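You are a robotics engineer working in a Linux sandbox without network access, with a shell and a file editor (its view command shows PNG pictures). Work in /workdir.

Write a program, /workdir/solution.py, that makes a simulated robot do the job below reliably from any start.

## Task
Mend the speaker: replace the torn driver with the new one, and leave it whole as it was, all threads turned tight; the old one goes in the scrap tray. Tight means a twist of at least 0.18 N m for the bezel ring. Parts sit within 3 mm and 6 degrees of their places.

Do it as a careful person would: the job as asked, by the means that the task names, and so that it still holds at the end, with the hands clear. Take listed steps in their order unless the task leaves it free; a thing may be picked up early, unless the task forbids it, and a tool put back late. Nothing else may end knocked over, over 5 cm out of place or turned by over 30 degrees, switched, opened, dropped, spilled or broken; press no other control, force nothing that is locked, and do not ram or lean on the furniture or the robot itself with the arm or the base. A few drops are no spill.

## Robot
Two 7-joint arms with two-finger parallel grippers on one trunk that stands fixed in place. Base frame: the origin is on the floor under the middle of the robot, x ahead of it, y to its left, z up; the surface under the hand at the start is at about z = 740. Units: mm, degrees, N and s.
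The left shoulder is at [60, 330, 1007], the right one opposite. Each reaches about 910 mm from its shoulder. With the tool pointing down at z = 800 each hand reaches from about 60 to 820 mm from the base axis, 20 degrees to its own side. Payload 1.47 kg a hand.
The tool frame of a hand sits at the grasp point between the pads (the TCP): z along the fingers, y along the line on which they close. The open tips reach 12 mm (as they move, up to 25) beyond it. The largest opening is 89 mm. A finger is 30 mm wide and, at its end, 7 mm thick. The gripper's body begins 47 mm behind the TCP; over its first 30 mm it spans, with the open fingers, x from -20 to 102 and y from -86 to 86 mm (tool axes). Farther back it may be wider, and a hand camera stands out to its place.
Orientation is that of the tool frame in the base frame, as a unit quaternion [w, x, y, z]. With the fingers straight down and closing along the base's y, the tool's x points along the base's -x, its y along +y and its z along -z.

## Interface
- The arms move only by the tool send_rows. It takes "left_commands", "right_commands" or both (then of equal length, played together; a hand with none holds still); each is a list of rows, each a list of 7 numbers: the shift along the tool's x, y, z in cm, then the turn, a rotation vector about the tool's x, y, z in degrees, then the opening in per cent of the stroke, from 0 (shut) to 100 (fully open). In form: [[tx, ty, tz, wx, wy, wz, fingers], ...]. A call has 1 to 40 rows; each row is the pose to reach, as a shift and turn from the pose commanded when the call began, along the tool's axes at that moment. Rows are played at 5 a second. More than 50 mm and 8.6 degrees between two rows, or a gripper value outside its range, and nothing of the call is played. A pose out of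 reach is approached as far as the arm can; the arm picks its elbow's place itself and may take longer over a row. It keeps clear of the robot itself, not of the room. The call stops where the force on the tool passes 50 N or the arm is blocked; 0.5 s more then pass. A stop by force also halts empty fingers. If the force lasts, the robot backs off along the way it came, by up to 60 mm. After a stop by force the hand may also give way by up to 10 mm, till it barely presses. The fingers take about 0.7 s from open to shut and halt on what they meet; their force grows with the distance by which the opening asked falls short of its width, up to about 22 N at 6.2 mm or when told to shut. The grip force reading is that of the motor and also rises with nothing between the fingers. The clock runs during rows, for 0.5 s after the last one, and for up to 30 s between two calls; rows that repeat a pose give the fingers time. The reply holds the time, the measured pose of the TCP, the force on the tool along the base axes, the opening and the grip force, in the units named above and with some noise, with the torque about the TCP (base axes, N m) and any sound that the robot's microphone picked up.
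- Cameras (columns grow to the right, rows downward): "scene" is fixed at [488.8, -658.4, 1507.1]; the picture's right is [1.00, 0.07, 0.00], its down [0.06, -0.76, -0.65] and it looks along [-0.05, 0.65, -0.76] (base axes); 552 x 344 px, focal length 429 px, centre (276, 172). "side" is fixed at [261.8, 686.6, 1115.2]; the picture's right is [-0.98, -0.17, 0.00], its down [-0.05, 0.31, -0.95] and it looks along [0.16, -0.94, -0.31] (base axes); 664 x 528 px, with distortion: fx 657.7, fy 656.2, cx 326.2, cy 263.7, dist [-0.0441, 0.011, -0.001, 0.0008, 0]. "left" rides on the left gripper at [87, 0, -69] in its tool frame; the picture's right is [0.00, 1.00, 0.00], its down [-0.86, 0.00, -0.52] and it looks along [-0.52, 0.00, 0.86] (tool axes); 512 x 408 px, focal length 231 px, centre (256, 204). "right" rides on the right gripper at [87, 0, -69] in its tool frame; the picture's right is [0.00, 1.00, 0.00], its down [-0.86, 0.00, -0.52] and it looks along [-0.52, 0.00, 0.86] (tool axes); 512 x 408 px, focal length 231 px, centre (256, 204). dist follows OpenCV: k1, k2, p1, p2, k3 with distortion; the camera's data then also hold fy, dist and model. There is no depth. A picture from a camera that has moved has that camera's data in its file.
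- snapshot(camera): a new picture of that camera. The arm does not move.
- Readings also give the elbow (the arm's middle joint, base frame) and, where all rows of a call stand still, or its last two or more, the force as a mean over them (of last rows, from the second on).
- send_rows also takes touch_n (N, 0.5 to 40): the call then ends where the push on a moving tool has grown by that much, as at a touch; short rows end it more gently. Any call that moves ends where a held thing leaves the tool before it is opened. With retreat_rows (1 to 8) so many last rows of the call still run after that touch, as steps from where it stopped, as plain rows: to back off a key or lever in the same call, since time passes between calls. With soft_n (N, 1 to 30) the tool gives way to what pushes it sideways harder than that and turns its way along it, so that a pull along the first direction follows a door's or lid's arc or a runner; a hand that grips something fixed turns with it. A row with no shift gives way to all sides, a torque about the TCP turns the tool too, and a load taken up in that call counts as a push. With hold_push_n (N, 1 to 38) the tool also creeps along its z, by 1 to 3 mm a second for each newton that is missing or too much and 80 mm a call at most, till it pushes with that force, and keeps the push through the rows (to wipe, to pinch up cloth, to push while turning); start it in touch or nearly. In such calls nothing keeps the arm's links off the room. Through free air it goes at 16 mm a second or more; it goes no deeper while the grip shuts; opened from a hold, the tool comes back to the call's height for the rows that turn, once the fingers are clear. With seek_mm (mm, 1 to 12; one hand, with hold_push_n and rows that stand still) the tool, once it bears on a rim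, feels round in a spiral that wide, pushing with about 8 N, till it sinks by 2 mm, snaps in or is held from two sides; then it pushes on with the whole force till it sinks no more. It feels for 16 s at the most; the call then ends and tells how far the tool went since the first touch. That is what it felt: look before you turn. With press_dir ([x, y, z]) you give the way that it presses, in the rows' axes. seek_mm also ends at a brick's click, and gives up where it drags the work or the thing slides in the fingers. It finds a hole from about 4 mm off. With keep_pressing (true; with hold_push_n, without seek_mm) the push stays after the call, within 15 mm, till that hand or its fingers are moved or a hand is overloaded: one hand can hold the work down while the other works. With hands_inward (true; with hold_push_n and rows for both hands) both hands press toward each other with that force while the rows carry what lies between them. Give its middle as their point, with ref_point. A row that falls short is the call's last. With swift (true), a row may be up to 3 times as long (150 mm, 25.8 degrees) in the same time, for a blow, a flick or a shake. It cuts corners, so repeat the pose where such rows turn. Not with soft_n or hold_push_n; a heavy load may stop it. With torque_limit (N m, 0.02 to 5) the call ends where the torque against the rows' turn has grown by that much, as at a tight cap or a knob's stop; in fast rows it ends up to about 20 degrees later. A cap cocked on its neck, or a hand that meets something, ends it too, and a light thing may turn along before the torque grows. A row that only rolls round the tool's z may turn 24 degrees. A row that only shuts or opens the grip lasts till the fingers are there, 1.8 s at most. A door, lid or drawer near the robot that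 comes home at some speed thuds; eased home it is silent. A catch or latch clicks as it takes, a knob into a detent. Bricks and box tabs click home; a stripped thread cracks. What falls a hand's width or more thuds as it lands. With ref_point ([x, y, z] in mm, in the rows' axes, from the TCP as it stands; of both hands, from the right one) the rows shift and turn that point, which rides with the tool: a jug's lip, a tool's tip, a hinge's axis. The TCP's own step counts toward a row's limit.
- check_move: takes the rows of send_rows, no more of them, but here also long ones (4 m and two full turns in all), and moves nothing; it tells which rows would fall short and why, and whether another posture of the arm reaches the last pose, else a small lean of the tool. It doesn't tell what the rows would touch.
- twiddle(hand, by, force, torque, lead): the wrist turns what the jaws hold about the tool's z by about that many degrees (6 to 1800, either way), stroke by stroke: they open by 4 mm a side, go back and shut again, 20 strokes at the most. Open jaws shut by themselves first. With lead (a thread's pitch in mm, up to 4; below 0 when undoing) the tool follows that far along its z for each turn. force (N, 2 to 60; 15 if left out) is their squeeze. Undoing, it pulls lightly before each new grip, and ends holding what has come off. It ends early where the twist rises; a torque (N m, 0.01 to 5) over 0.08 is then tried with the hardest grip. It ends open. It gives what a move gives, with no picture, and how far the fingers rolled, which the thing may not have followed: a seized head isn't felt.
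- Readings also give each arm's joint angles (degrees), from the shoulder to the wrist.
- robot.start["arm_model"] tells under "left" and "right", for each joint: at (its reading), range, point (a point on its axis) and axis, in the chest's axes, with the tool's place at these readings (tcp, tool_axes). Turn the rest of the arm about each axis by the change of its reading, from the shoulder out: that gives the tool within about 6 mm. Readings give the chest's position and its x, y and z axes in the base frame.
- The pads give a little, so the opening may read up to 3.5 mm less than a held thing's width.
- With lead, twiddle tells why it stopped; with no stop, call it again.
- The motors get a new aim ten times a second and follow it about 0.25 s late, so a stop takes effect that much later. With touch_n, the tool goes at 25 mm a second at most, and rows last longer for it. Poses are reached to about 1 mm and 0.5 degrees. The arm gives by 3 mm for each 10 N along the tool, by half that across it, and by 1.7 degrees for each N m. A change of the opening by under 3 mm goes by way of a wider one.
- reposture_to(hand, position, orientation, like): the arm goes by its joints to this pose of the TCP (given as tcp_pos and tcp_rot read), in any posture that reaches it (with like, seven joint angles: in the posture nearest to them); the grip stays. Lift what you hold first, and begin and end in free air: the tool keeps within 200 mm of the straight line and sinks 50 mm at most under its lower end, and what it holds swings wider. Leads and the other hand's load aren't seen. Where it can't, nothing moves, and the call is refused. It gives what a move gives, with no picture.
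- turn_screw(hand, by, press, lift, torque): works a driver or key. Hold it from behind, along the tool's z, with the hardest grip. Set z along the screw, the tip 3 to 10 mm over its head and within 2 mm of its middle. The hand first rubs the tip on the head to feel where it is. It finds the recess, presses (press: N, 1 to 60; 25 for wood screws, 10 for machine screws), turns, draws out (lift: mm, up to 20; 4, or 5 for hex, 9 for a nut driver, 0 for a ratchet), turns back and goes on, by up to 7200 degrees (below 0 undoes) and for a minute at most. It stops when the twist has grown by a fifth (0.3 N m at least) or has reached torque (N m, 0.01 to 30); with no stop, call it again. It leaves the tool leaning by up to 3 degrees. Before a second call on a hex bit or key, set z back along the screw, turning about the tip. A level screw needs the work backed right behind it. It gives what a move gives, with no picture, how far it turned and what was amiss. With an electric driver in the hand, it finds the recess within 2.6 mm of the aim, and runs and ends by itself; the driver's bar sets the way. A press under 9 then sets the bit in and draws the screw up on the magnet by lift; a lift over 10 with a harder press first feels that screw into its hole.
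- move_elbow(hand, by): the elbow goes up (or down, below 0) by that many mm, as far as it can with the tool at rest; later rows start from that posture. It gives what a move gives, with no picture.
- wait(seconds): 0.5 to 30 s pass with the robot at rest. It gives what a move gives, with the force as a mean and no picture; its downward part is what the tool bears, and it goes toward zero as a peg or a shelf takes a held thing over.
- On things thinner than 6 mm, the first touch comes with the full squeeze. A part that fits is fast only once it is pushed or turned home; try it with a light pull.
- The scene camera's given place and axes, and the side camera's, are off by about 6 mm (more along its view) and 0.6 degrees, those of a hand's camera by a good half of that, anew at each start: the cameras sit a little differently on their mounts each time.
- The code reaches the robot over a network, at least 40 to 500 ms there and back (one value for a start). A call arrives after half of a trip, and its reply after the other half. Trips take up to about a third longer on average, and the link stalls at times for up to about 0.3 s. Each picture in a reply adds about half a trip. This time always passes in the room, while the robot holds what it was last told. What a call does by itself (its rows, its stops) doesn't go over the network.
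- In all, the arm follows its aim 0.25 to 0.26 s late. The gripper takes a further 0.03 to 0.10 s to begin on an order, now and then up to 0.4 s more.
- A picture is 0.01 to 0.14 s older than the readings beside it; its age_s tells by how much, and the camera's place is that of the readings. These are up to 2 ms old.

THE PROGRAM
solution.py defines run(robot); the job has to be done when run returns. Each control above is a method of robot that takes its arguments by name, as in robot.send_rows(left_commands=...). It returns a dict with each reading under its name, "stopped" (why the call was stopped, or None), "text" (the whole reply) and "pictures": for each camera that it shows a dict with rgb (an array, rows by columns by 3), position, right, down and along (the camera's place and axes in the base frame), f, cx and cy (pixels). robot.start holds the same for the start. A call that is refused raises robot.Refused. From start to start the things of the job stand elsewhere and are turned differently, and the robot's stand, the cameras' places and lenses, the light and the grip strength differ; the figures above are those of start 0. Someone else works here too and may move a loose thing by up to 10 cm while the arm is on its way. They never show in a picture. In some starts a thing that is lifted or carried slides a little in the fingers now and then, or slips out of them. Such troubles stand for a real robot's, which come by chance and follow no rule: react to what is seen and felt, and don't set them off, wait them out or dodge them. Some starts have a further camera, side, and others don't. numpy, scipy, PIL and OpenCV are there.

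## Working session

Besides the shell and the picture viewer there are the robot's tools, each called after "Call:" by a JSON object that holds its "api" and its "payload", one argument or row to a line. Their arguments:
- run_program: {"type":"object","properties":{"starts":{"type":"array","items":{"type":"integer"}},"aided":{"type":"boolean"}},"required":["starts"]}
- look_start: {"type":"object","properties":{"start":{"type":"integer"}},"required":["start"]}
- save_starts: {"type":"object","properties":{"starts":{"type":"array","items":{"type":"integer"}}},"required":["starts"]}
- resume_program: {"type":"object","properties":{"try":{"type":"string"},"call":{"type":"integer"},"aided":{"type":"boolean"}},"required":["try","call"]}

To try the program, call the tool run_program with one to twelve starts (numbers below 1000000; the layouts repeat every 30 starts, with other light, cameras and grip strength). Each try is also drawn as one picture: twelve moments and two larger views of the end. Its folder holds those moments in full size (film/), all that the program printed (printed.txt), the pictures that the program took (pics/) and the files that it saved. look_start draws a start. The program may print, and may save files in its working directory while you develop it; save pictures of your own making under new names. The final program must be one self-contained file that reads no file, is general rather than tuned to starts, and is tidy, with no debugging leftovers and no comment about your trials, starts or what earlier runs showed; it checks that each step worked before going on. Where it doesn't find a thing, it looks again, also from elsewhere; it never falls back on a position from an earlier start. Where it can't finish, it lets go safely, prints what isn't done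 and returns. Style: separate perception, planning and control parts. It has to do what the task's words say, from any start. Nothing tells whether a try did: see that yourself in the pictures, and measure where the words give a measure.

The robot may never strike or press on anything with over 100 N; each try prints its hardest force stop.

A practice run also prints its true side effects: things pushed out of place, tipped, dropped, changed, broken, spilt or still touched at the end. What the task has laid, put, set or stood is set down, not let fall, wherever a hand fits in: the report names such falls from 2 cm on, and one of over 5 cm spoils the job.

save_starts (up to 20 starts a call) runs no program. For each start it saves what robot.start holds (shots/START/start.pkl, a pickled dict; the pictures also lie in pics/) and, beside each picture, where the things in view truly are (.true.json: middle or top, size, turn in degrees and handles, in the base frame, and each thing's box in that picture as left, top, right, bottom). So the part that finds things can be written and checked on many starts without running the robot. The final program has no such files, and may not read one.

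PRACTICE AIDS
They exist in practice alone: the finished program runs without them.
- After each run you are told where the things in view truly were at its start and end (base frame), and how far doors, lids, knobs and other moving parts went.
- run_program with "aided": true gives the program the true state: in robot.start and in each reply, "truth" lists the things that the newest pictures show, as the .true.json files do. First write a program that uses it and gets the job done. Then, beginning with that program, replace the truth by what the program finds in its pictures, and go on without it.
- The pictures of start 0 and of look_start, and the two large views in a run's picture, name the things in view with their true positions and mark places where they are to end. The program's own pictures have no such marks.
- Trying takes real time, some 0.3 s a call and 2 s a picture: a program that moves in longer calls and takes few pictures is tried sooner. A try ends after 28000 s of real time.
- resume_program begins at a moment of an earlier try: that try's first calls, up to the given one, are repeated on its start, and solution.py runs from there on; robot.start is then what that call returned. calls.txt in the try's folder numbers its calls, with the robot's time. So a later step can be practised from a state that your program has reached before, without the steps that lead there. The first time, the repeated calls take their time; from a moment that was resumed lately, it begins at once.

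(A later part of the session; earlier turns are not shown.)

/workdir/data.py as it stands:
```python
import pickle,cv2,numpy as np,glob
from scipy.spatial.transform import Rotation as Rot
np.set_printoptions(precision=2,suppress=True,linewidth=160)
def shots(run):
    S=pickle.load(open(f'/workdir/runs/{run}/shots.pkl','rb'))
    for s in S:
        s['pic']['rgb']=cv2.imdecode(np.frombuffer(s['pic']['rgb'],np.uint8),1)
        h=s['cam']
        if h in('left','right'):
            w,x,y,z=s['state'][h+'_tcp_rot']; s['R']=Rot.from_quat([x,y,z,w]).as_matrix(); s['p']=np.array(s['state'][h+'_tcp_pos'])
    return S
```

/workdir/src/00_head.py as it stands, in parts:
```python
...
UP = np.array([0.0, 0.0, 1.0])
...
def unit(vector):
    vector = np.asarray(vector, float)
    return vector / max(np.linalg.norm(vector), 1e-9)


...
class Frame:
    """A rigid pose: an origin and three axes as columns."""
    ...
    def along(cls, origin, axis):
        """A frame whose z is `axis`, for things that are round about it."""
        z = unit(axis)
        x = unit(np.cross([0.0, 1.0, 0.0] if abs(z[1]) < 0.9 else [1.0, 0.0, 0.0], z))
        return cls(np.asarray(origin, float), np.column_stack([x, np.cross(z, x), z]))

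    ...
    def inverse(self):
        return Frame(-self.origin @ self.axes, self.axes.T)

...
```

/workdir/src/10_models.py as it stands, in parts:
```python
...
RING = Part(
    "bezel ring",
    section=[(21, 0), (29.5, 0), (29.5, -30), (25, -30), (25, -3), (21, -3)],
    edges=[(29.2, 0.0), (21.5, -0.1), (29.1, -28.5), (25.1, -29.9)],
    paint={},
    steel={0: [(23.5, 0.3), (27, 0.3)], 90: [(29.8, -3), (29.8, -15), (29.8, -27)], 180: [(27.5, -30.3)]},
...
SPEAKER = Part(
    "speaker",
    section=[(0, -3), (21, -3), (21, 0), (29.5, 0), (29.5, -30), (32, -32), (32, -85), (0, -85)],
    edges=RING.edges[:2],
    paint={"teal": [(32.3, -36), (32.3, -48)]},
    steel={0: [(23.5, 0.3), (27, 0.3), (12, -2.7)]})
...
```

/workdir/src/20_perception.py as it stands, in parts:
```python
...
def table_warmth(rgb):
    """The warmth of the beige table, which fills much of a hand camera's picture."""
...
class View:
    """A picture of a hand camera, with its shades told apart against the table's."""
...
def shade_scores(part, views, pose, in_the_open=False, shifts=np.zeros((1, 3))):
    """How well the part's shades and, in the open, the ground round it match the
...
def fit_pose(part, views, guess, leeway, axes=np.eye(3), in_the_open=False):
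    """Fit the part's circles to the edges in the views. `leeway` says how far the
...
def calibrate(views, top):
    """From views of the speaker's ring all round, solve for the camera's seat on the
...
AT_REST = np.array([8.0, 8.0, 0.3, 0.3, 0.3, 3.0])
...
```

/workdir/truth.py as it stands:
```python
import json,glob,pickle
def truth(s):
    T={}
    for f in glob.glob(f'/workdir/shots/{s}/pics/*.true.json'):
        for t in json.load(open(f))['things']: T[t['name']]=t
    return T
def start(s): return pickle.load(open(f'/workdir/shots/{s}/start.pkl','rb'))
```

```bash
cd /workdir && sed -n 1500,1890p solution.py
```

```text
        self.let_go(settled(self.scene, part, pose, within=15))
        return True

    def set_aside(self):
        """Stand the held part on a free place near the speaker."""
        hand = self.hand
        near = self.scene.holder.origin + [-60.0, 100.0 * hand.outward, 0.0]
        room = 85 if abs(swivel_of(hand.grasp)) < 15 else 130
        refused = []
        for spot in free_spots(self.scene, hand.held, near, room):
            if all(apart(spot, other) > 60 for other in refused):
                if self.set_down(spot):
                    return
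                refused.append(spot)
        raise Trouble(f"there is no free place for the {hand.held.name}")

    def give_up_hold(self):
        """The last resort: feel straight down till the held part rests, and open the fingers."""
        hand = self.hand
        self.lower(at_height(hand.pose, self.scene.table + 10))
        self.lose(hand.held, hand.pose.origin)
        hand.held = None
        hand.set_width(hand.width + 15)

    def recover(self):
        """After a setback, get back to an empty, open hand clear of the work.
        Returns whether a part has fallen."""
        hand = self.hand
        if hand is None:
            return False
        hand.wait(2.0)
        fallen = hand.held is not None and not hand.grips(hand.held)
        if fallen:
            self.lose(hand.held, hand.pose.origin)
            hand.held = None
        if hand.held:
            self.check_grasp()
            self.set_aside()
        elif hand.pose.origin[2] < self.scene.table + 200:
            hand.set_width(max(hand.width + 14, 62))
            with contextlib.suppress(Setback):
                hand.move(backed_off(hand.aim, 30), step=CAREFUL, touch=10.0)
        return fallen


TIGHTENING_TORQUE = 0.3     # well over the 0.18 that counts as tight
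SPELL = 480                 # degrees of turning, after which the arm's posture is checked
MAX_ACTIONS = 36


class Job:
    """Mends the speaker. It always takes the first goal that isn't met yet, so
    that whatever goes wrong on the way is put right before the work goes on."""

    GOALS = {TORN_DRIVER: "put the torn driver in the scrap tray", NEW_DRIVER: "fit the new driver",
             GRILLE: "put the grille back", RING: "screw the bezel ring on tight"}

    def __init__(self, robot):
        self.robot, self.scene = robot, Scene()
        self.handler = Handler(robot, self.scene)
        self.first_views = [hand.view(robot.start["pictures"][hand.side]) for hand in self.handler.hands]
        self.ready = False      # everything has been found
        self.square = False     # driver and grille are lined up with the speaker's neck
        self.shaken = False     # something has fallen since the top of the speaker was last seen
        self.tight = False
        self.looked_over = False

    # ----- getting ready

    def get_ready(self):
        """Find everything and calibrate both hand cameras before anything is touched."""
        handler, scene = self.handler, self.scene
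        for hand in sorted(handler.hands, key=lambda hand: -abs(hand.pose.origin[1])):
            handler.unwind(hand)
        handler.hand = None
        self.note_speaker(self.look_for_speaker(self.first_views))
        tops = [self.calibrate(hand) for hand in handler.hands]
        self.note_speaker(np.mean(tops, 0))
        scene.holder = find_holder(scene.survey, scene.holder.origin)
        scene.leaflet = find_leaflet(scene.survey, scene.holder.origin)
        scene.tray = find_tray(scene.survey, scene.table) or self.look_for_tray(scene.holder.origin)
        strays = scene.strays(scene.survey, scene.holder.origin)
        handler.lose(NEW_DRIVER, strays[0] if strays else scene.holder.origin + [-60.0, 0.0, 0.0])
        for point in strays:
            if sighting := confirm(NEW_DRIVER, scene.survey, NEW_DRIVER.resting(point[:2], scene.table), True, span=24):
                scene.parts[NEW_DRIVER] = settled(scene, NEW_DRIVER, sighting.pose)
                break
        self.ready = True

    def look_for_speaker(self, views):
        """The top of the speaker, from the given views or else from further ones."""
        handler = self.handler
        found = find_speaker(views, self.scene.table)
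        for hand, (x, y) in itertools.product(handler.hands, ((420, 250), (420, 30), (300, 130))):
            if found:
                break
            hand.move(Frame(np.array([x, y * hand.outward, self.scene.table + 320]), hand.easy_axes()))
            views = views[-1:] + [hand.look()]
            hand.move(handler.parking_pose(hand))
            found = find_speaker(views, self.scene.table)
        if not found:
            raise Trouble("the speaker is nowhere to be seen")
        return at(found.pose.origin, self.scene.table + SPEAKER_TOP)

    def note_speaker(self, top):
        scene = self.scene
        scene.table = top[2] - SPEAKER_TOP
        scene.holder = Frame(at(top, scene.table), np.eye(3))
        scene.parts.update({part: scene.seat(part) for part in (TORN_DRIVER, GRILLE, RING)})

    def calibrate(self, hand):
        """Measure the hand camera's seat on the speaker's ring, and survey the table
        on that hand's side. Returns the middle of the ring's top."""
        handler, scene = self.handler, self.scene
        handler.use(hand)
        top = scene.seat(RING).origin
        tools = [Frame(top + height * UP, hand.easy_axes(more_yaw, pitch)) for height, more_yaw, pitch in
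                 ((90, 0, 0), (35, -35, 0), (40, 70, 35), (35, 70, -12), (35, 140, 0))]
        views = handler.views_from(tools)
        mount, top, support = calibrate(views, top) if len(views) > 3 else (None, None, 0.0)
        if support < 0.5:
            raise Setback(f"the {hand.side} camera cannot make out the bezel ring")
        hand.mount = mount
        tools = [Frame(top + [-30.0, side_step * hand.outward, 150.0], tool_axes(5 * hand.outward))
                 for side_step in (20, 190)]
        scene.survey += handler.views_from(tools)
        return top

    def look_for_tray(self, near):
        handler, scene = self.handler, self.scene
        for lookout in lookouts(scene, near):
            view = handler.look_down_on(lookout)
            if view and (tray := find_tray([view], scene.table)):
                return tray
        raise Trouble("the scrap tray is nowhere to be seen")

    # ----- goals

    def is_met(self, part):
        pose = self.scene.parts.get(part)
        if pose is None:
            return False
        if part is RING:
            return self.tight
        if part is TORN_DRIVER:
            return self.scene.in_tray(part.middle(pose), margin=-12)
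        seat = self.scene.seat(part).origin
        return self.ready and pose.tilt < 3 and abs(pose.origin[2] - seat[2]) < 1.5 and apart(pose.origin, seat) < 2.5

    def unmet(self):
        return [part for part in self.GOALS if not self.is_met(part)]

    def advance(self):
        """Do the next thing: get ready, find what is lost, work on a goal or look the work over."""
        lost = [part for part in PARTS if part not in self.scene.parts]
        if not self.ready:
            self.get_ready()
        elif lost:
            self.handler.locate(lost[0])
        elif self.unmet():
            self.work_toward(self.unmet()[0])
        else:
            self.look_over()

    def work_toward(self, part):
        """Take the next step toward a part's goal, first clearing what lies in its way."""
        handler, scene = self.handler, self.scene
        stack = [other for other in reversed(self.GOALS) if scene.on_speaker(scene.parts[other].origin)]
        later = list(self.GOALS)[list(self.GOALS).index(part) + 1:]
        if stack and self.shaken:
            self.shaken = self.square = False
            handler.lose(stack[0], scene.holder.origin)
        elif stack and stack[0] in later and (part is not TORN_DRIVER or part in stack):
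            self.pick_up(stack[0])
            handler.set_aside()
        elif part is TORN_DRIVER:
            self.scrap()
        elif part is RING and RING not in stack and not self.square:
            self.square_up()
        else:
            self.pick_up(part, scene.holder.origin)
            if abs(swivel_of(handler.hand.grasp)) > 150:
                handler.turn_over()
            if abs(swivel_of(handler.hand.grasp)) > 10:
                handler.set_aside()
            elif part is RING:
                self.screw_on()
            else:
                self.fit(part)

    # ----- steps

    def pick_up(self, part, *then):
        pose = self.handler.reach_for(part, *then)
        if part is RING and self.scene.on_speaker(pose.origin) and pose.tilt < 5 \
                and pose.origin[2] < self.scene.seat(RING).origin[2] + RING_RISE + 2:
            self.unscrew()
        self.handler.take(part)

    def unscrew(self):
        """Undo the ring till the fingers hold it free."""
        hand, pose = self.handler.hand, self.scene.parts[RING]
        grasp, self.tight = hand.pose.inverse() @ pose, False
        rise = max(self.scene.seat(RING).origin[2] + RING_RISE - pose.origin[2], 0.0)
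        self.handler.lose(RING, pose.origin)
        is_off = rise > 1.0 and self.spin_off(360 * rise / THREAD_PITCH + 150)
        if not (is_off or any(self.draw_off(at(pose.origin, pose.origin[2] + rise)) for _ in range(3))):
            raise Setback("the bezel ring did not come off")
        self.scene.parts[RING] = hand.pose @ grasp

    def spin_off(self, degrees):
        """Turn the ring back, a few strokes at a time. Returns whether it has come off."""
        spells, effort = int(degrees / SPELL) + 1, {}
        for _ in range(spells):
            stop = self.handler.hand.twiddle(by=-degrees / spells, force=25, lead=-THREAD_PITCH, **effort)
            if "come off" in stop:
                return True
            if "twist" in stop:
                effort = {"torque": 1.0}
            elif stop:
                raise Setback(f"undoing the bezel ring, {stop}")
        return False

    def draw_off(self, top):
        """Turn the ring past the start of its thread in one long stroke, pulling lightly.
        Returns whether it can then be lifted."""
        hand = self.handler.hand
        grip = grip_pose(RING, Frame.along(top, UP), hand.easy_axes(45), self.scene.table)[0]
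        hand.set_width(open_width(RING))
        hand.move(rolled(grip, (hand.yaw - hand.yaw_for(grip) - 60) / 2), rolled(grip, -60), step=CAREFUL)
        hand.set_width(0)
        hand.move(rolled(grip, -45).raised(1.5), rolled(grip, 60).raised(2.5), step=GENTLE)
        return not hand.move(hand.aim.raised(5), step=GENTLE, touch=7.0)

    def scrap(self):
        handler, scene = self.handler, self.scene
        scene.tray = self.look_for_tray(scene.tray.origin)
        self.pick_up(TORN_DRIVER, scene.tray.origin)

        def check_tray(hand):
            if not tray_is_at(hand.look(), scene.tray, hand.part_pose.origin):
                raise Setback("the scrap tray is not where it was")

        leaning = 15 < abs(swivel_of(handler.hand.grasp)) < 165
        if leaning or not handler.set_down(scene.tray.origin + TRAY_FLOOR * UP, check_tray):
            handler.set_aside()

    def tool_to_seat(self, origin):
        """The tool's pose that holds the part upright with its top at `origin`."""
        hand = self.handler.hand
        axes = hand.easy_axes()
        return tool_for(hand.grasp, origin, turn_onto(axes @ hand.grasp.axis, UP) @ axes)

    def centre_over(self, seat):
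        hand = self.handler.hand
        hand.move_exactly(self.tool_to_seat(at(seat, hand.part_pose.origin[2])))

    def bring_over_speaker(self, seat):
        handler = self.handler
        handler.go_over(self.tool_to_seat(seat))
        if not handler.check_grasp() or abs(swivel_of(handler.hand.grasp)) > 10:
            raise Setback(f"the {handler.hand.held.name} has turned in the fingers")

    def fit(self, part):
        """Lay the held driver or grille on the speaker."""
        handler, hand, seat = self.handler, self.handler.hand, self.scene.seat(part).origin
        self.square = False
        self.bring_over_speaker(seat)
        for _ in range(4):
            self.centre_over(seat)
            handler.lower(self.tool_to_seat(seat))
            handler.check_grasp()
            if abs(hand.part_pose.origin[2] - seat[2]) < 2.0 and apart(hand.part_pose.origin, seat) < 1.5:
                handler.let_go(Frame.along(at(hand.part_pose.origin, seat[2]), UP))
                return
            hand.move(hand.aim.raised(2.5), step=CAREFUL)
        raise Setback(f"the {part.name} would not settle in its seat")

    def square_up(self):
        """Line driver and grille up with the speaker's neck, so that the ring passes over
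        them: pinch all three together, first from one side and then across."""
        handler, scene = self.handler, self.scene
        handler.use(handler.hands_for(scene.holder.origin)[0])
        hand = handler.hand
        place = scene.holder.origin + (NECK_TOP - 7 + tip_reach(2 * GRILLE.radius)) * UP
        hand.opening = 100 * open_width(GRILLE) / STROKE
        handler.travel(Frame(place + 45 * UP, hand.easy_axes(90)))
        for more_yaw in (90, 0):
            if hand.move(Frame(place, hand.easy_axes(more_yaw)), step=CAREFUL, touch=6.0):
                handler.lose(GRILLE, place)
                raise Setback("the fingers met something beside the speaker's neck")
            hand.set_width(0)
            hand.set_width(open_width(GRILLE))
        hand.move(hand.aim.raised(55), step=10.0)
        self.square = apart(handler.see(GRILLE, scene.seat(GRILLE)).origin, place) < 1.5

    def screw_on(self):
        """Lower the held ring over grille, driver and neck to the start of its thread, and tighten it."""
        start = self.scene.seat(RING).raised(RING_RISE)
        self.bring_over_speaker(start.origin)
        while self.handler.hand.part_pose.origin[2] > start.origin[2] + 2.0:
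            self.ease_down(start.origin)
        self.tighten(start)

    def ease_down(self, start):
        """Try the held ring at and round the speaker's middle till it sinks past an edge."""
        handler, hand = self.handler, self.handler.hand
        height = hand.part_pose.origin[2]
        for offset in [np.zeros(3)] + [0.9 * heading_vector(heading) for heading in range(0, 720, 144)]:
            hand.move(hand.aim.raised(3), step=CAREFUL)
            self.centre_over(start + offset)
            hand.move(self.tool_to_seat(start + offset).raised(-3), step=GENTLE, touch=3.0)
            handler.check_grasp()
            if hand.part_pose.origin[2] < max(height - 2.5, start[2] + 2.0):
                return
        self.square = False
        raise Setback("the bezel ring would not pass over the grille")

    def tighten(self, start):
        handler, hand, seat = self.handler, self.handler.hand, self.scene.seat(RING)
        hand.held = None
        handler.lose(RING, start.origin)
        hand.set_width(open_width(RING))
        hand.move_exactly(grip_pose(RING, start, hand.easy_axes(), self.scene.table)[0])
        for _ in range(5):
            stop = hand.twiddle(by=SPELL, force=20, lead=THREAD_PITCH, torque=TIGHTENING_TORQUE)
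            if stop:
                break
        hand.set_width(STROKE)
        pose = handler.inspect(RING, seat.origin)
        if pose is not None:
            self.scene.parts[RING] = pose
            is_home = pose.tilt < 3 and np.linalg.norm(pose.origin - seat.origin) < 1.8
            self.tight = is_home and "rose to the torque" in stop

    def look_over(self):
        """See that the torn driver still lies in the tray."""
        handler, scene = self.handler, self.scene
        scene.tray = self.look_for_tray(scene.tray.origin)
        self.looked_over = True
        handler.see(TORN_DRIVER, scene.parts[TORN_DRIVER])

    # ----- the whole job

    def work(self):
        upset = False
        for _ in range(MAX_ACTIONS):
            try:
                if upset:
                    self.shaken |= self.handler.recover()
                upset = False
                if self.looked_over and not self.unmet():
                    return
                self.advance()
            except Setback as setback:
                print(f"Setback: {setback}.")
                upset = True
        raise Trouble("too much has gone wrong")

    def leave(self):
        """Set down whatever is held, and take the hands clear."""
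        handler = self.handler
        for release in (handler.recover, handler.give_up_hold):
            if handler.hand and handler.hand.held:
                attempt(release)
        attempt(handler.park)


def attempt(action):
    try:
        action()
    except (Setback, Trouble) as problem:
        print(f"Stopped: {problem}.")


def run(robot):
    job = Job(robot)
    try:
        attempt(job.work)
    finally:
        job.leave()
    left_over = [Job.GOALS[part] for part in job.unmet()]
    print("Not done: " + "; ".join(left_over) + "." if left_over else "The speaker is mended.")
```

```bash
cd /workdir && cat > mont.py <<'E'
import sys,cv2,numpy as np
run=sys.argv[1]; names=sys.argv[2:]
ims=[]
for n in names:
    import glob
    f=glob.glob(f'runs/{run}/pics/{int(n):03d}_*.png')
    f=[x for x in f if 'left' in x or 'right' in x][0]
    im=cv2.imread(f); cv2.putText(im,f.split('/')[-1],(5,20),0,0.6,(0,0,255),2); ims.append(im)
while len(ims)%3: ims.append(ims[0]*0)
cv2.imwrite('view/a.png',np.vstack([np.hstack(ims[i:i+3]) for i in range(0,len(ims),3)]))
E
python3 mont.py 026_start61 75 79 92 96 102 106 114 117 121; cat runs/026_start61/pics/092_right.json
```

```text
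{"position": [407.4, -129.9, 913.7], "right": [-0.8024, 0.5967, -0.0052], "down": [0.5045, 0.6829, 0.5283], "along": [0.3189, 0.4213, -0.849], "f": 230.6, "cx": 256.0, "cy": 204.0, "age_s": 0.038}
```

View /workdir/view/a.png

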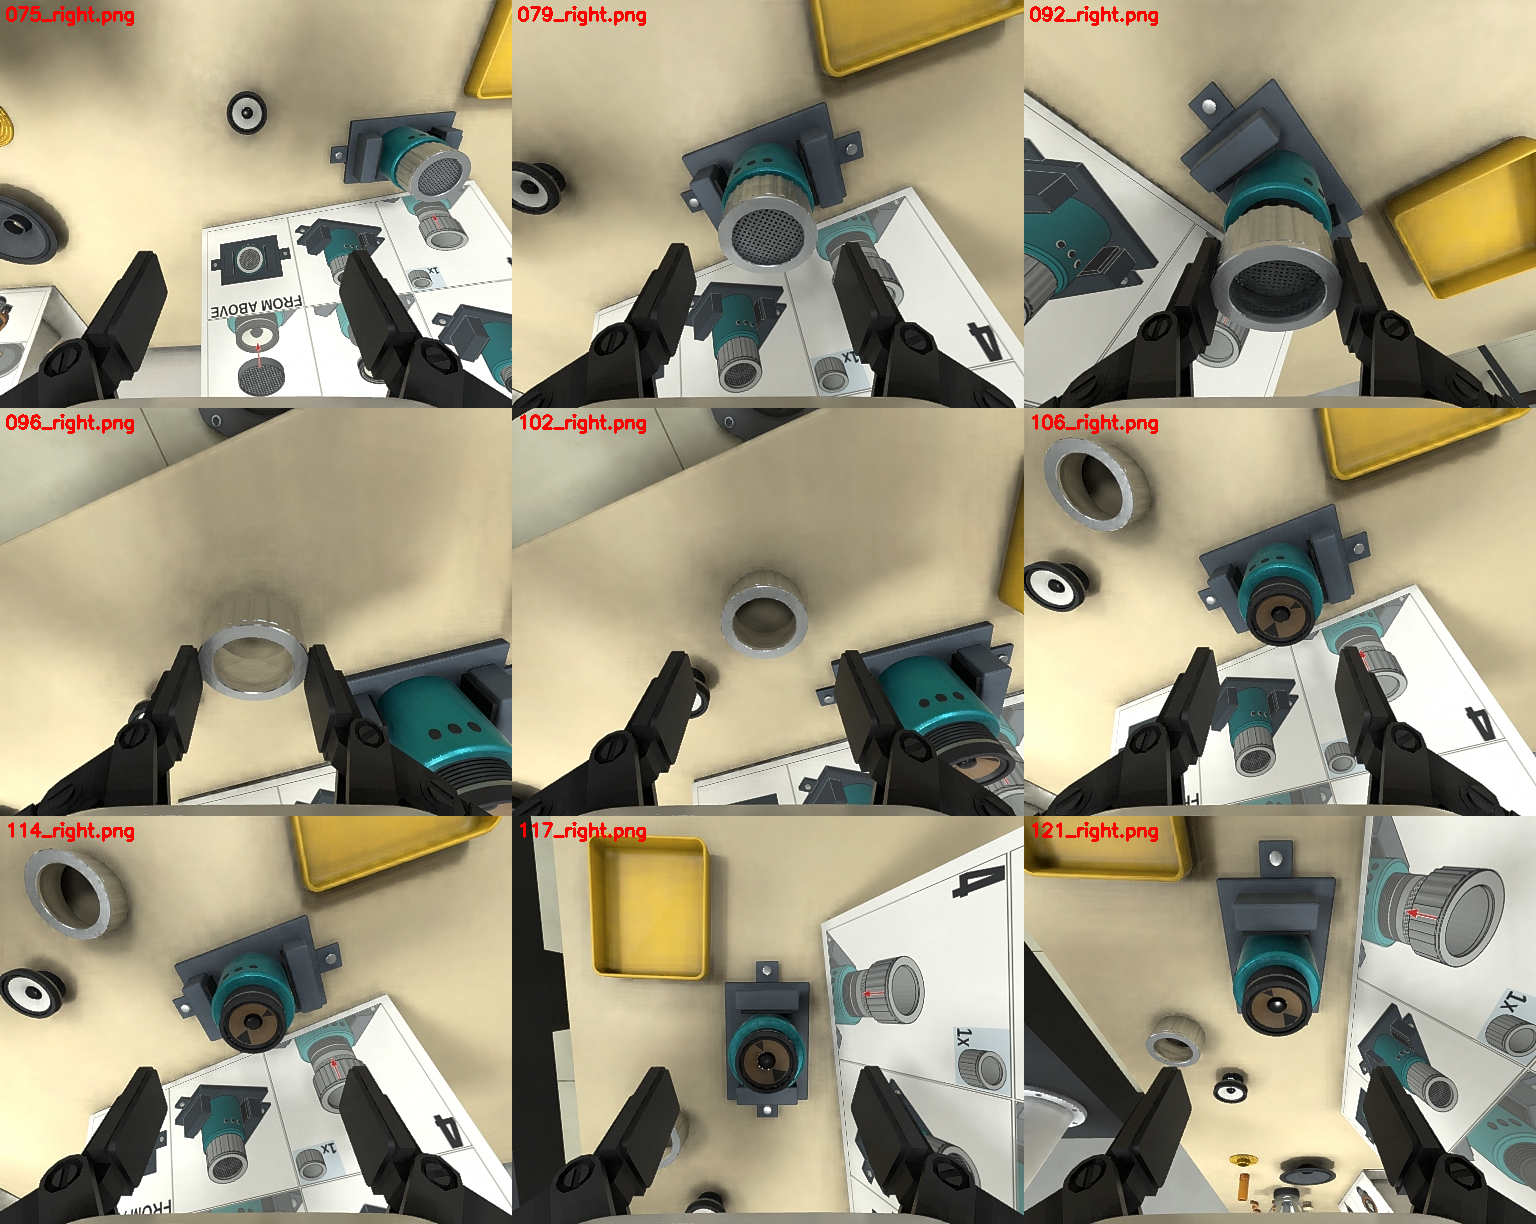

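```bash
cd /workdir && python3 - <<'E'
import cv2,numpy as np,glob,json
out=[]
for s in (61,60,62,64,66,69):
    # first picture after the twiddles
    fs=sorted(glob.glob(f'runs/026_start{s}/pics/*_right.png')+glob.glob(f'runs/026_start{s}/pics/*_left.png'))
    nums=[int(f.split('/')[-1][:3]) for f in fs]
    k=[i for i in range(1,len(fs)) if nums[i]-nums[i-1]>=10 and nums[i]>70][0]
    im=cv2.imread(fs[k]); j=json.load(open(fs[k][:-3]+'json')); print(s,fs[k],j['position'],j['along'])
    c=cv2.resize(im[140:350,150:360],None,fx=2.4,fy=2.4,interpolation=cv2.INTER_CUBIC); cv2.putText(c,str(s),(5,20),0,0.7,(0,0,255),2); out.append(c)
cv2.imwrite('view/a.png',np.vstack([np.hstack(out[:3]),np.hstack(out[3:])]))
E
sed -n 55,130p runs/026_start67/calls.txt | tr '\n' ';'; ls runs/026_start67/pics | grep png | tr '\n' ' ' | cut -c1-700
```

```text
61 runs/026_start61/pics/092_right.png [407.4, -129.9, 913.7] [0.3189, 0.4213, -0.849]
60 runs/026_start60/pics/088_right.png [447.8, -121.0, 914.8] [0.3717, 0.3694, -0.8517]
62 runs/026_start62/pics/091_right.png [410.6, -82.5, 913.5] [0.2915, 0.4522, -0.8429]
64 runs/026_start64/pics/090_right.png [410.2, -31.0, 915.6] [0.3064, 0.4256, -0.8516]
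66 runs/026_start66/pics/092_right.png [367.9, -135.4, 916.3] [0.2549, 0.4498, -0.856]
69 runs/026_start69/pics/094_right.png [412.1, -131.7, 917.1] [0.2871, 0.4335, -0.8542]
55 81.0 s send_rows;56 86.2 s send_rows;57 86.3 s snapshot;58 86.6 s check_move;59 88.6 s send_rows;60 88.7 s snapshot;61 94.4 s check_move;62 97.6 s send_rows;63 97.8 s check_move;64 102.2 s send_rows;65 102.4 s snapshot;66 102.6 s check_move;67 106.2 s send_rows;68 106.3 s snapshot;69 106.6 s check_move;70 108.6 s send_rows;71 108.7 s snapshot;72 114.3 s move_elbow;73 114.5 s check_move;74 115.5 s send_rows;75 118.7 s send_rows;76 118.8 s snapshot;77 119.1 s check_move;78 123.6 s send_rows;79 125.0 s send_rows;80 125.1 s snapshot;81 126.7 s move_elbow;82 126.9 s check_move;83 128.1 s send_rows;84 131.7 s send_rows;85 133.1 s send_rows;86 133.2 s snapshot;87 133.4 s check_move;88 134.7 s send_rows;89 136.7 s send_rows;90 138.1 s send_rows;91 138.2 s snapshot;92 143.7 s move_elbow;93 143.8 s check_move;94 145.1 s send_rows;95 149.5 s send_rows;96 150.4 s send_rows;97 150.6 s snapshot;98 151.0 s check_move;99 155.1 s send_rows;100 156.5 s send_rows;101 156.6 s snapshot;102 156.8 s check_move;103 158.1 s send_rows;104 161.7 s send_rows;105 163.1 s send_rows;106 163.2 s snapshot;107 163.4 s check_move;108 164.6 s send_rows;109 166.6 s send_rows;110 168.1 s send_rows;111 168.2 s snapshot;112 172.4 s check_move;113 173.7 s send_rows;114 178.1 s send_rows;115 178.2 s snapshot;116 178.6 s check_move;117 182.6 s send_rows;118 182.8 s check_move;119 186.0 s send_rows;120 186.1 s snapshot;121 186.5 s check_move;122 189.8 s send_rows;123 190.8 s send_rows;124 190.9 s check_move;125 193.1 s send_rows;126 193.3 s snapshot;127 193.7 s check_move;128 196.3 s send_rows;129 197.7 s send_rows;130 197.8 s snapshot;000_left.png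 000_right.png 000_scene.png 000_side.png 009_left.png 013_left.png 018_left.png 023_left.png 029_left.png 035_left.png 038_left.png 046_right.png 050_right.png 055_right.png 060_right.png 064_right.png 071_right.png 074_right.png 081_left.png 084_left.png 088_left.png 094_left.png 099_left.png 106_left.png 111_left.png 118_left.png 123_left.png 128_left.png 134_left.png 139_left.png 145_right.png 152_left.png 156_left.png 162_left.png 166_left.png 171_left.png 178_left.png 182_left.png 185_left.png 190_left.png 193_left.png 196_left.png 200_left.png 207_left.png 212_left.png 218_left.png 223_right.png 228_left.png 234_right.png 239_left.png 244_right.png 250_left.png 255_right.p
```

View /workdir/view/a.png

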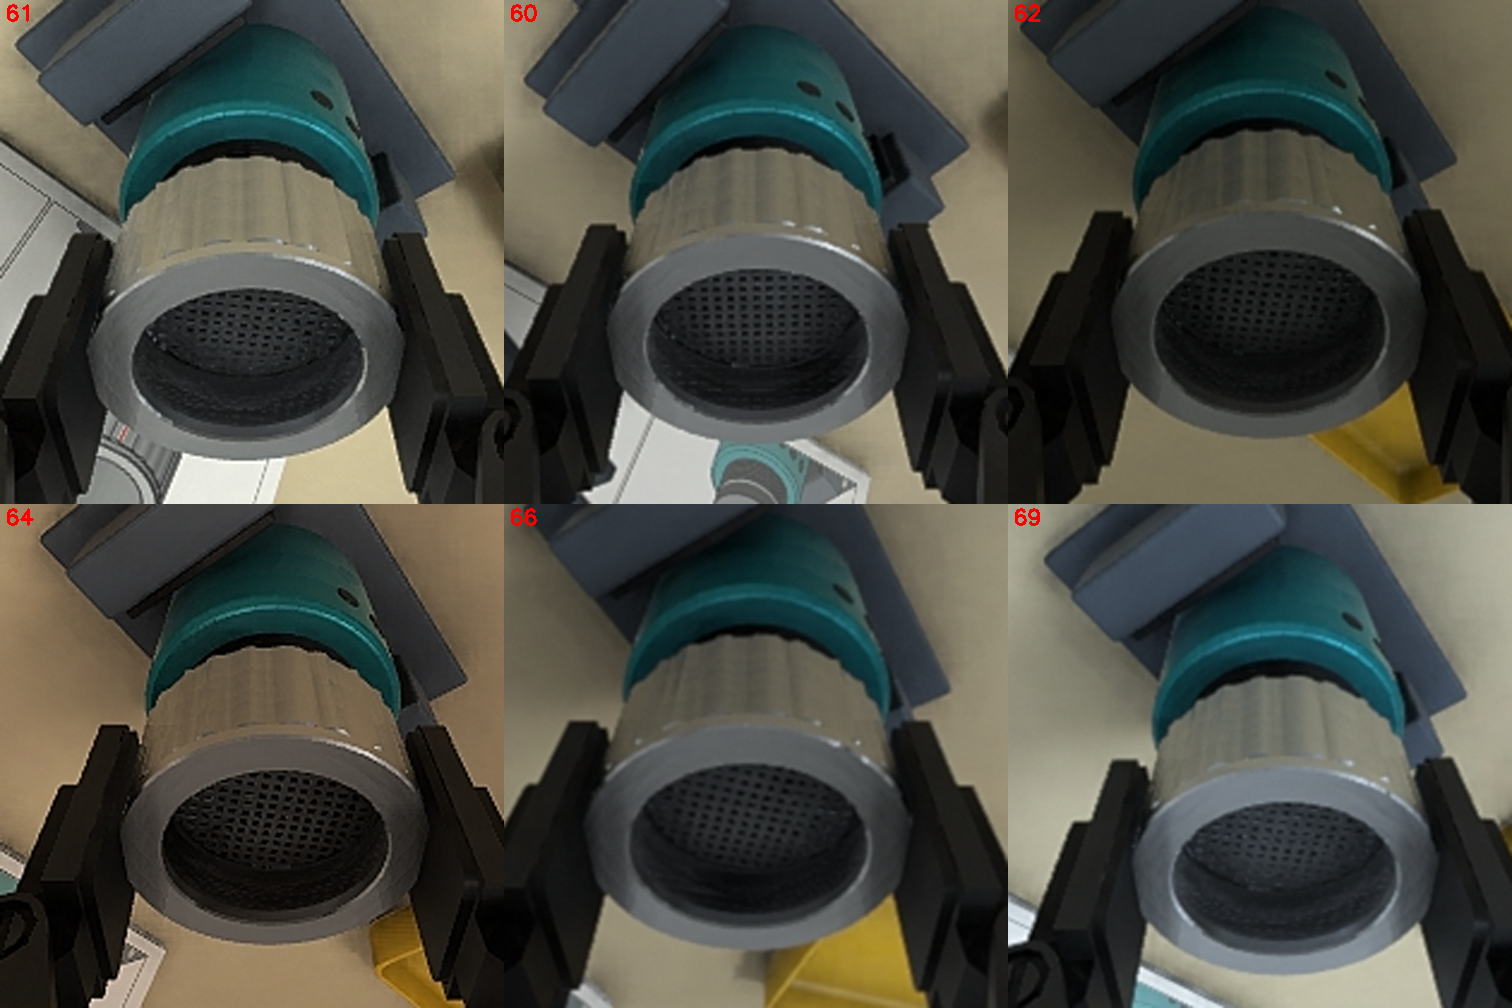

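```bash
cd /workdir && python3 mont.py 026_start67 9 13 18 46 50 55 81 84 88; cat runs/026_start67/printed.txt
```

```text
Setback: the bezel ring is not where it was.
Stopped: the bezel ring is nowhere to be seen.
Not done: put the torn driver in the scrap tray; fit the new driver; screw the bezel ring on tight.
```

View /workdir/view/a.png

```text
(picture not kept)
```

```bash
cd /workdir && cat src/dev_rec.py src/dev_hooks.py; cat dev.py | head -60
```

```text
# ---- development recorder (not part of the final program) ----
import pickle as _pickle, cv2 as _cv2
class Recorder:
    def __init__(s, robot):
        s.robot, s.start, s.Refused = robot, robot.start, robot.Refused
        s.shots, s.last, s.tag, s.truth, s.n = [], robot.start, 'start', {}, 0
        s._truth(robot.start)
    def _truth(s, r):
        t = r.get('truth')
        s.seen = {}
        if t:
            s.seen = {x['name']: x for x in (t if isinstance(t, list) else t['things'])}
            s.truth.update(s.seen)
    def __getattr__(s, name):
        f = getattr(s.robot, name)
        def call(**kw):
            s.n += 1
            r = f(**kw)
            if name == 'snapshot':
                s._truth(r)
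                for cam, p in r['pictures'].items():
                    q = dict(p); q['rgb'] = _cv2.imencode('.png', p['rgb'])[1].tobytes()
                    s.shots.append(dict(n=s.n, tag=s.tag, cam=cam, pic=q, truth=dict(s.seen),
                        state={k: v for k, v in s.last.items() if k not in ('pictures', 'text', 'truth', 'arm_model')}))
            elif 'time_s' in r:
                s.last = r
                if r['stopped'] and 'changed by as much' not in r['stopped']: s.log('   STOP', name, r['stopped'][:120], r['left_tcp_pos'] if 'left_commands' in kw or kw.get('hand')=='left' else r['right_tcp_pos'])
                for k in r:
                    if 'sound' in k or 'heard' in k: s.log('   SOUND', k, r[k])
            elif name == 'check_move' and 'every row' not in r['text']: s.log('   CHECK', r['text'][:5], r['text'][r['text'].find('('):][:90].replace('\n',' '))
            return r
        return call
    def save(s): _pickle.dump(s.shots, open('shots.pkl', 'wb'))

# ---- development hooks (not part of the final program) ----
import traceback as _tb, time as _time
np.set_printoptions(precision=1, suppress=True, linewidth=200)
_LOG = open('log.txt', 'w')
_NAMES = {'bezel ring': 'bezel ring', 'grille': 'round grille', 'new driver': 'driver', 'torn driver': 'torn driver'}
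_REC = None
def log(*a): print('[%d %.0fs]' % (_REC.n, _REC.last['time_s']), *a, file=_LOG, flush=True)
def _fmt(x):
    if isinstance(x, Frame): return 'F(%s t%.1f h%.0f)' % (x.origin, x.tilt, heading_of(x.axis))
    if isinstance(x, Sighting): return 'S(%s e%.2f s%.2f)' % (_fmt(x.pose), x.edges, x.shades)
    if isinstance(x, Part): return x.name
    if isinstance(x, Hand): return x.side
    if isinstance(x, (list, tuple)): return '[' + ' '.join(_fmt(y) for y in x[:3]) + ']'
    if isinstance(x, View): return 'V'
    if isinstance(x, float): return '%.2f' % x
    return str(x)[:90] if not callable(x) else 'fn'
def _true(part):
    t = _REC.seen.get(_NAMES.get(part.name))
    return 'TRUE %s t%s' % (t['centre'], t['tilt']) if t else ''
def _wrap_fn(name):
    f = globals()[name]
    def g(*a, **k):
        t = _time.process_time(); r = f(*a, **k); extra = ''
        if name == 'identify': extra = a[1].name + ' ' + _true(a[1])
        if a and isinstance(a[0], Part):
            s = r[0] if isinstance(r, list) and r else r
            extra = a[0].name + (' mid %s ' % a[0].middle(s.pose) if isinstance(s, Sighting) else ' ') + _true(a[0])
        log('   ', name, _fmt(r), extra, '%.1fs' % (_time.process_time() - t)); return r
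    globals()[name] = g
def _wrap(cls, name, after=None):
    f = getattr(cls, name)
    def g(self, *a, **k):
        old = _REC.tag; _REC.tag = name + ' ' + ' '.join(x.name for x in a if isinstance(x, Part))
        if not after: log(name, *map(_fmt, a))
        try: r = f(self, *a, **k)
        except Exception as e:
            if not getattr(e, 'logged', 0): log('  !!', name, repr(e)[:200]); e.logged = 1
            raise
        finally: _REC.tag = old
        if after: log('   ', name, *map(_fmt, a), '->', _fmt(r), after(self))
        return r
    setattr(cls, name, g)
for _n in ('identify', 'find_speaker', 'calibrate', 'find_tray', 'find_leaflet', 'find_holder', 'find_strays', 'make_out', 'confirm', 'find_in_hand', 'tray_is_at'): _wrap_fn(_n)
for _n in ('reach_for', 'take', 'set_down', 'let_go', 'search', 'inspect', 'recover', 'turn_over', 'unwind'):
    if hasattr(Handler, _n): _wrap(Handler, _n)
for _n in ('calibrate', 'unscrew', 'draw_off', 'ease_down', 'scrap', 'fit', 'square_up', 'screw_on', 'tighten', 'look_for_tray', 'look_over'): _wrap(Job, _n)
_wrap(Handler, 'lower', lambda s: 'tcp %s F %s' % (s.hand.pose.origin, s.hand.reading[s.hand.side + '_contact_force']))
_wrap(Handler, 'check_grasp', lambda s: 'grasp %s sw %.1f w %s' % (s.hand.grasp.origin, swivel_of(s.hand.grasp), s.hand.width))
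_wrap(Hand, 'twiddle', lambda s: 'tcp %s rolled %s elbow %.0f j2 %.0f' % (s.pose.origin, s.reading.get('fingers rolled'), s.reading[s.side+'_elbow'][2]-1007, s.joints[1]))
_look = Hand.look
def _look2(self):
    v = _look(self); _REC.shots[-1].update(mount=np.array(self.mount), w=self.warmth, held=self.held and self.held.name); return v
Hand.look = _look2
_final_run = run
def run(robot):
    global _REC
    _REC = Recorder(robot); _REC.log = log
    try: (globals().get('dev_run') or _final_run)(_REC)
    except Exception: print(_tb.format_exc()[-900:]); log(_tb.format_exc())
    finally: _REC.save()
import glob
for _f in sorted(glob.glob('/workdir/src/[0-3]*.py')): exec(compile(open(_f).read(),_f,'exec'))
from data import shots
from mont import mont
from truth import truth,start
import pickle
NAMED={'bezel ring':RING,'round grille':GRILLE,'driver':NEW_DRIVER,'torn driver':TORN_DRIVER}
def mkview(s,mount,w): return View(s['pic'],Frame(s['p'],s['R']),s['state'][s['cam']+'_gripper_width'],mount,w)
def draw(view,rgb,items,scale=2,half=70,gain=1.3):
    c=view.project(items[0][1].origin); x0,y0=c-half
    M=np.float32([[scale,0,-x0*scale],[0,scale,-y0*scale]])
    im=cv2.warpAffine(np.clip(rgb*gain,0,255).astype(np.uint8),M,(int(2*half*scale),)*2,flags=cv2.INTER_CUBIC)
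    for part,pose in items:
        m=mark_edges(part,view,pose,1.5)
        for p,w in zip(view.project(pose.to_world(m.points)),m.weights*(np.abs(m.misses(pose))<.9)):
            cv2.circle(im,tuple(np.int32(np.round((p-[x0,y0])*scale))),1,(0,255,0) if w>.5 else (255,0,0),-1)
    return im
```

```bash
cd /workdir && mv mont.py pm.py && ls *.py && cat data.py lk.py && cat > mont.py <<'E'
import cv2,numpy as np
def mont(ims,path='view/a.png',cols=4,*a,**k):
    if isinstance(path,int): path,cols=(cols if isinstance(cols,str) else 'view/a.png'),path
    ims=list(ims); h=max(i.shape[0] for i in ims); w=max(i.shape[1] for i in ims)
    ims=[np.pad(i,((0,h-i.shape[0]),(0,w-i.shape[1]),(0,0))) for i in ims]
    while len(ims)%cols: ims.append(ims[0]*0)
    cv2.imwrite(path,np.vstack([np.hstack(ims[i:i+cols]) for i in range(0,len(ims),cols)])[...,::-1])
E
grep -h "mont(" *.py | head
```

```text
col.py
data.py
dev.py
e1.py
e2.py
e3.py
e4.py
e5.py
e6.py
e7.py
e8.py
ed.py
exp.py
g2.py
gdata.py
h2.py
h3.py
h4.py
hdata.py
lib0.py
lib1.py
lk.py
p1.py
pm.py
q.py
res.py
s1.py
s2.py
s3.py
s4.py
solution.py
t1.py
t2.py
t3.py
t4.py
t5.py
t6.py
t7.py
t8.py
t9.py
tdata.py
truth.py
tune.py
tune2.py
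tune3.py
tune4.py
unwrap.py
v1.py
v2.py
v3.py
z1.py
z2.py
import pickle,cv2,numpy as np,glob
from scipy.spatial.transform import Rotation as Rot
np.set_printoptions(precision=2,suppress=True,linewidth=160)
def shots(run):
    S=pickle.load(open(f'/workdir/runs/{run}/shots.pkl','rb'))
    for s in S:
        s['pic']['rgb']=cv2.imdecode(np.frombuffer(s['pic']['rgb'],np.uint8),1)
        h=s['cam']
        if h in('left','right'):
            w,x,y,z=s['state'][h+'_tcp_rot']; s['R']=Rot.from_quat([x,y,z,w]).as_matrix(); s['p']=np.array(s['state'][h+'_tcp_pos'])
    return S
"""lk.py RUN PARTNAME n n n ... : crops of shots round the true place of a part"""
from dev import *
import sys
S={s['n']:s for s in shots(sys.argv[1])}; ims=[]
for n in sys.argv[3:]:
    s=S[int(n)]; v=mkview(s,s['mount'],s['w']); t=s['truth'].get(sys.argv[2]); print(n,s['tag'],s['p'],t)
    im=s['pic']['rgb'].copy()
    if t: cv2.circle(im,tuple(np.int32(v.project(np.array(t['centre'])))),3,(255,0,0),-1)
    ims.append(im)
mont(ims,cols=min(3,len(ims)) if len(ims)!=4 else 2)
mont(ims,cols=6)
mont(ims,cols=min(3,len(ims)) if len(ims)!=4 else 2)
def mont(ims,path='view/a.png',cols=4,*a,**k):
mont(ims,cols=6,scale=1.6)
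mont(ims+[R[0]['pic']['rgb'][::1,100:400][:300]],cols=3)
mont(ims,cols=4)
    mont(ims,cols=6)
mont(ims,cols=5)
mont(ims+[start(14)['pictures']['right']['rgb']],cols=3)
mont(ims,cols=4)
```

```bash
cd /workdir && cat > fin.py <<'E'
"""views from a final-build run's pics"""
from dev import *
import json
CAM=Frame(np.array([87.,0,-69]),np.column_stack([[0,1,0],unit([-0.86,0,-0.52]),unit([-0.52,0,0.86])]))
def pic(run,n,side=None):
    f=[x for x in glob.glob(f'/workdir/runs/{run}/pics/{n:03d}_*.png') if (side or 'left') in x or (side or 'right') in x][0]
    p=json.load(open(f[:-3]+'json')); p['rgb']=cv2.imread(f)[...,::-1].copy(); p['side']='left' if 'left' in f.split('/')[-1] else 'right'; return p
def fview(run,n,mount=np.zeros(6),width=88.9,w=None):
    p=pic(run,n); g=Frame(np.array(p['position']),Rotation.from_matrix(np.column_stack([p['right'],p['down'],p['along']])).as_matrix())
    v=View(p,g@CAM.inverse(),width,mount,table_warmth(pic(run,0,p['side'])['rgb']) if w is None else w); v.rgb=p['rgb']; return v
E
cat > a1.py <<'E'
from fin import *
run='026_start67'
for side in ('left','right'): print(side,'start warmth',table_warmth(pic(run,0,side)['rgb']))
for n in (9,13,18,23,29,35,38,46,50,55,60,64,71,74,81,84,88): print(n,round(table_warmth(pic(run,n)['rgb']),3),end='; ')
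V=[fview(run,n) for n in (9,13,18,23,29)]
m,top,sup=calibrate(V,np.array([410,90,835.])); print(m,top,sup)
pose=Frame.along(top,UP)
for n in (81,84,88,94,99):
    v=fview(run,n,m,74)
    s=fit_pose(RING,[v],pose,AT_REST); print(n,s.pose.origin,s.edges,s.shades, shade_scores(SPEAKER,[v],pose))
ims=[]
for n in (81,84,88):
    v=fview(run,n,m,74); ims+=[v.rgb,np.uint8(np.dstack([v.shades['grey']]*3)*255),np.uint8(np.dstack([v.shades['plain']]*3)*255)]
ims+= [pic(run,0,'left')['rgb'],pic(run,0,'right')['rgb']]
mont(ims,cols=3)
E
python3 a1.py
```

```text
left start warmth 0.18500000000000033
right start warmth 0.33500000000000046
9 0.325; 13 0.325; 18 0.325; 23 0.295; 29 0.325; 35 0.335; 38 0.335; 46 0.335; 50 0.335; 55 0.335; 60 0.325; 64 0.325; 71 0.335; 74 0.335; 81 0.325; 84 0.325; 88 0.295; [-0.47 -0.38 -4.93  0.23  0.3  -0.56] [410.01  90.29 835.02] 0.9583333134651184
81 [410.04  90.5  834.67] 0.8425987362861633 0.46181092659632367 [0.7]
84 [410.04  90.14 834.99] 0.8786889910697937 0.604233592748642 [0.69]
88 [409.96  90.07 835.02] 0.8996714949607849 0.5346211294333141 [0.64]
94 [409.21  90.97 835.28] 0.8459943532943726 0.4536481201648712 [0.77]
99 [410.01  90.29 835.02] 0.0 0.0 [0.]
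```

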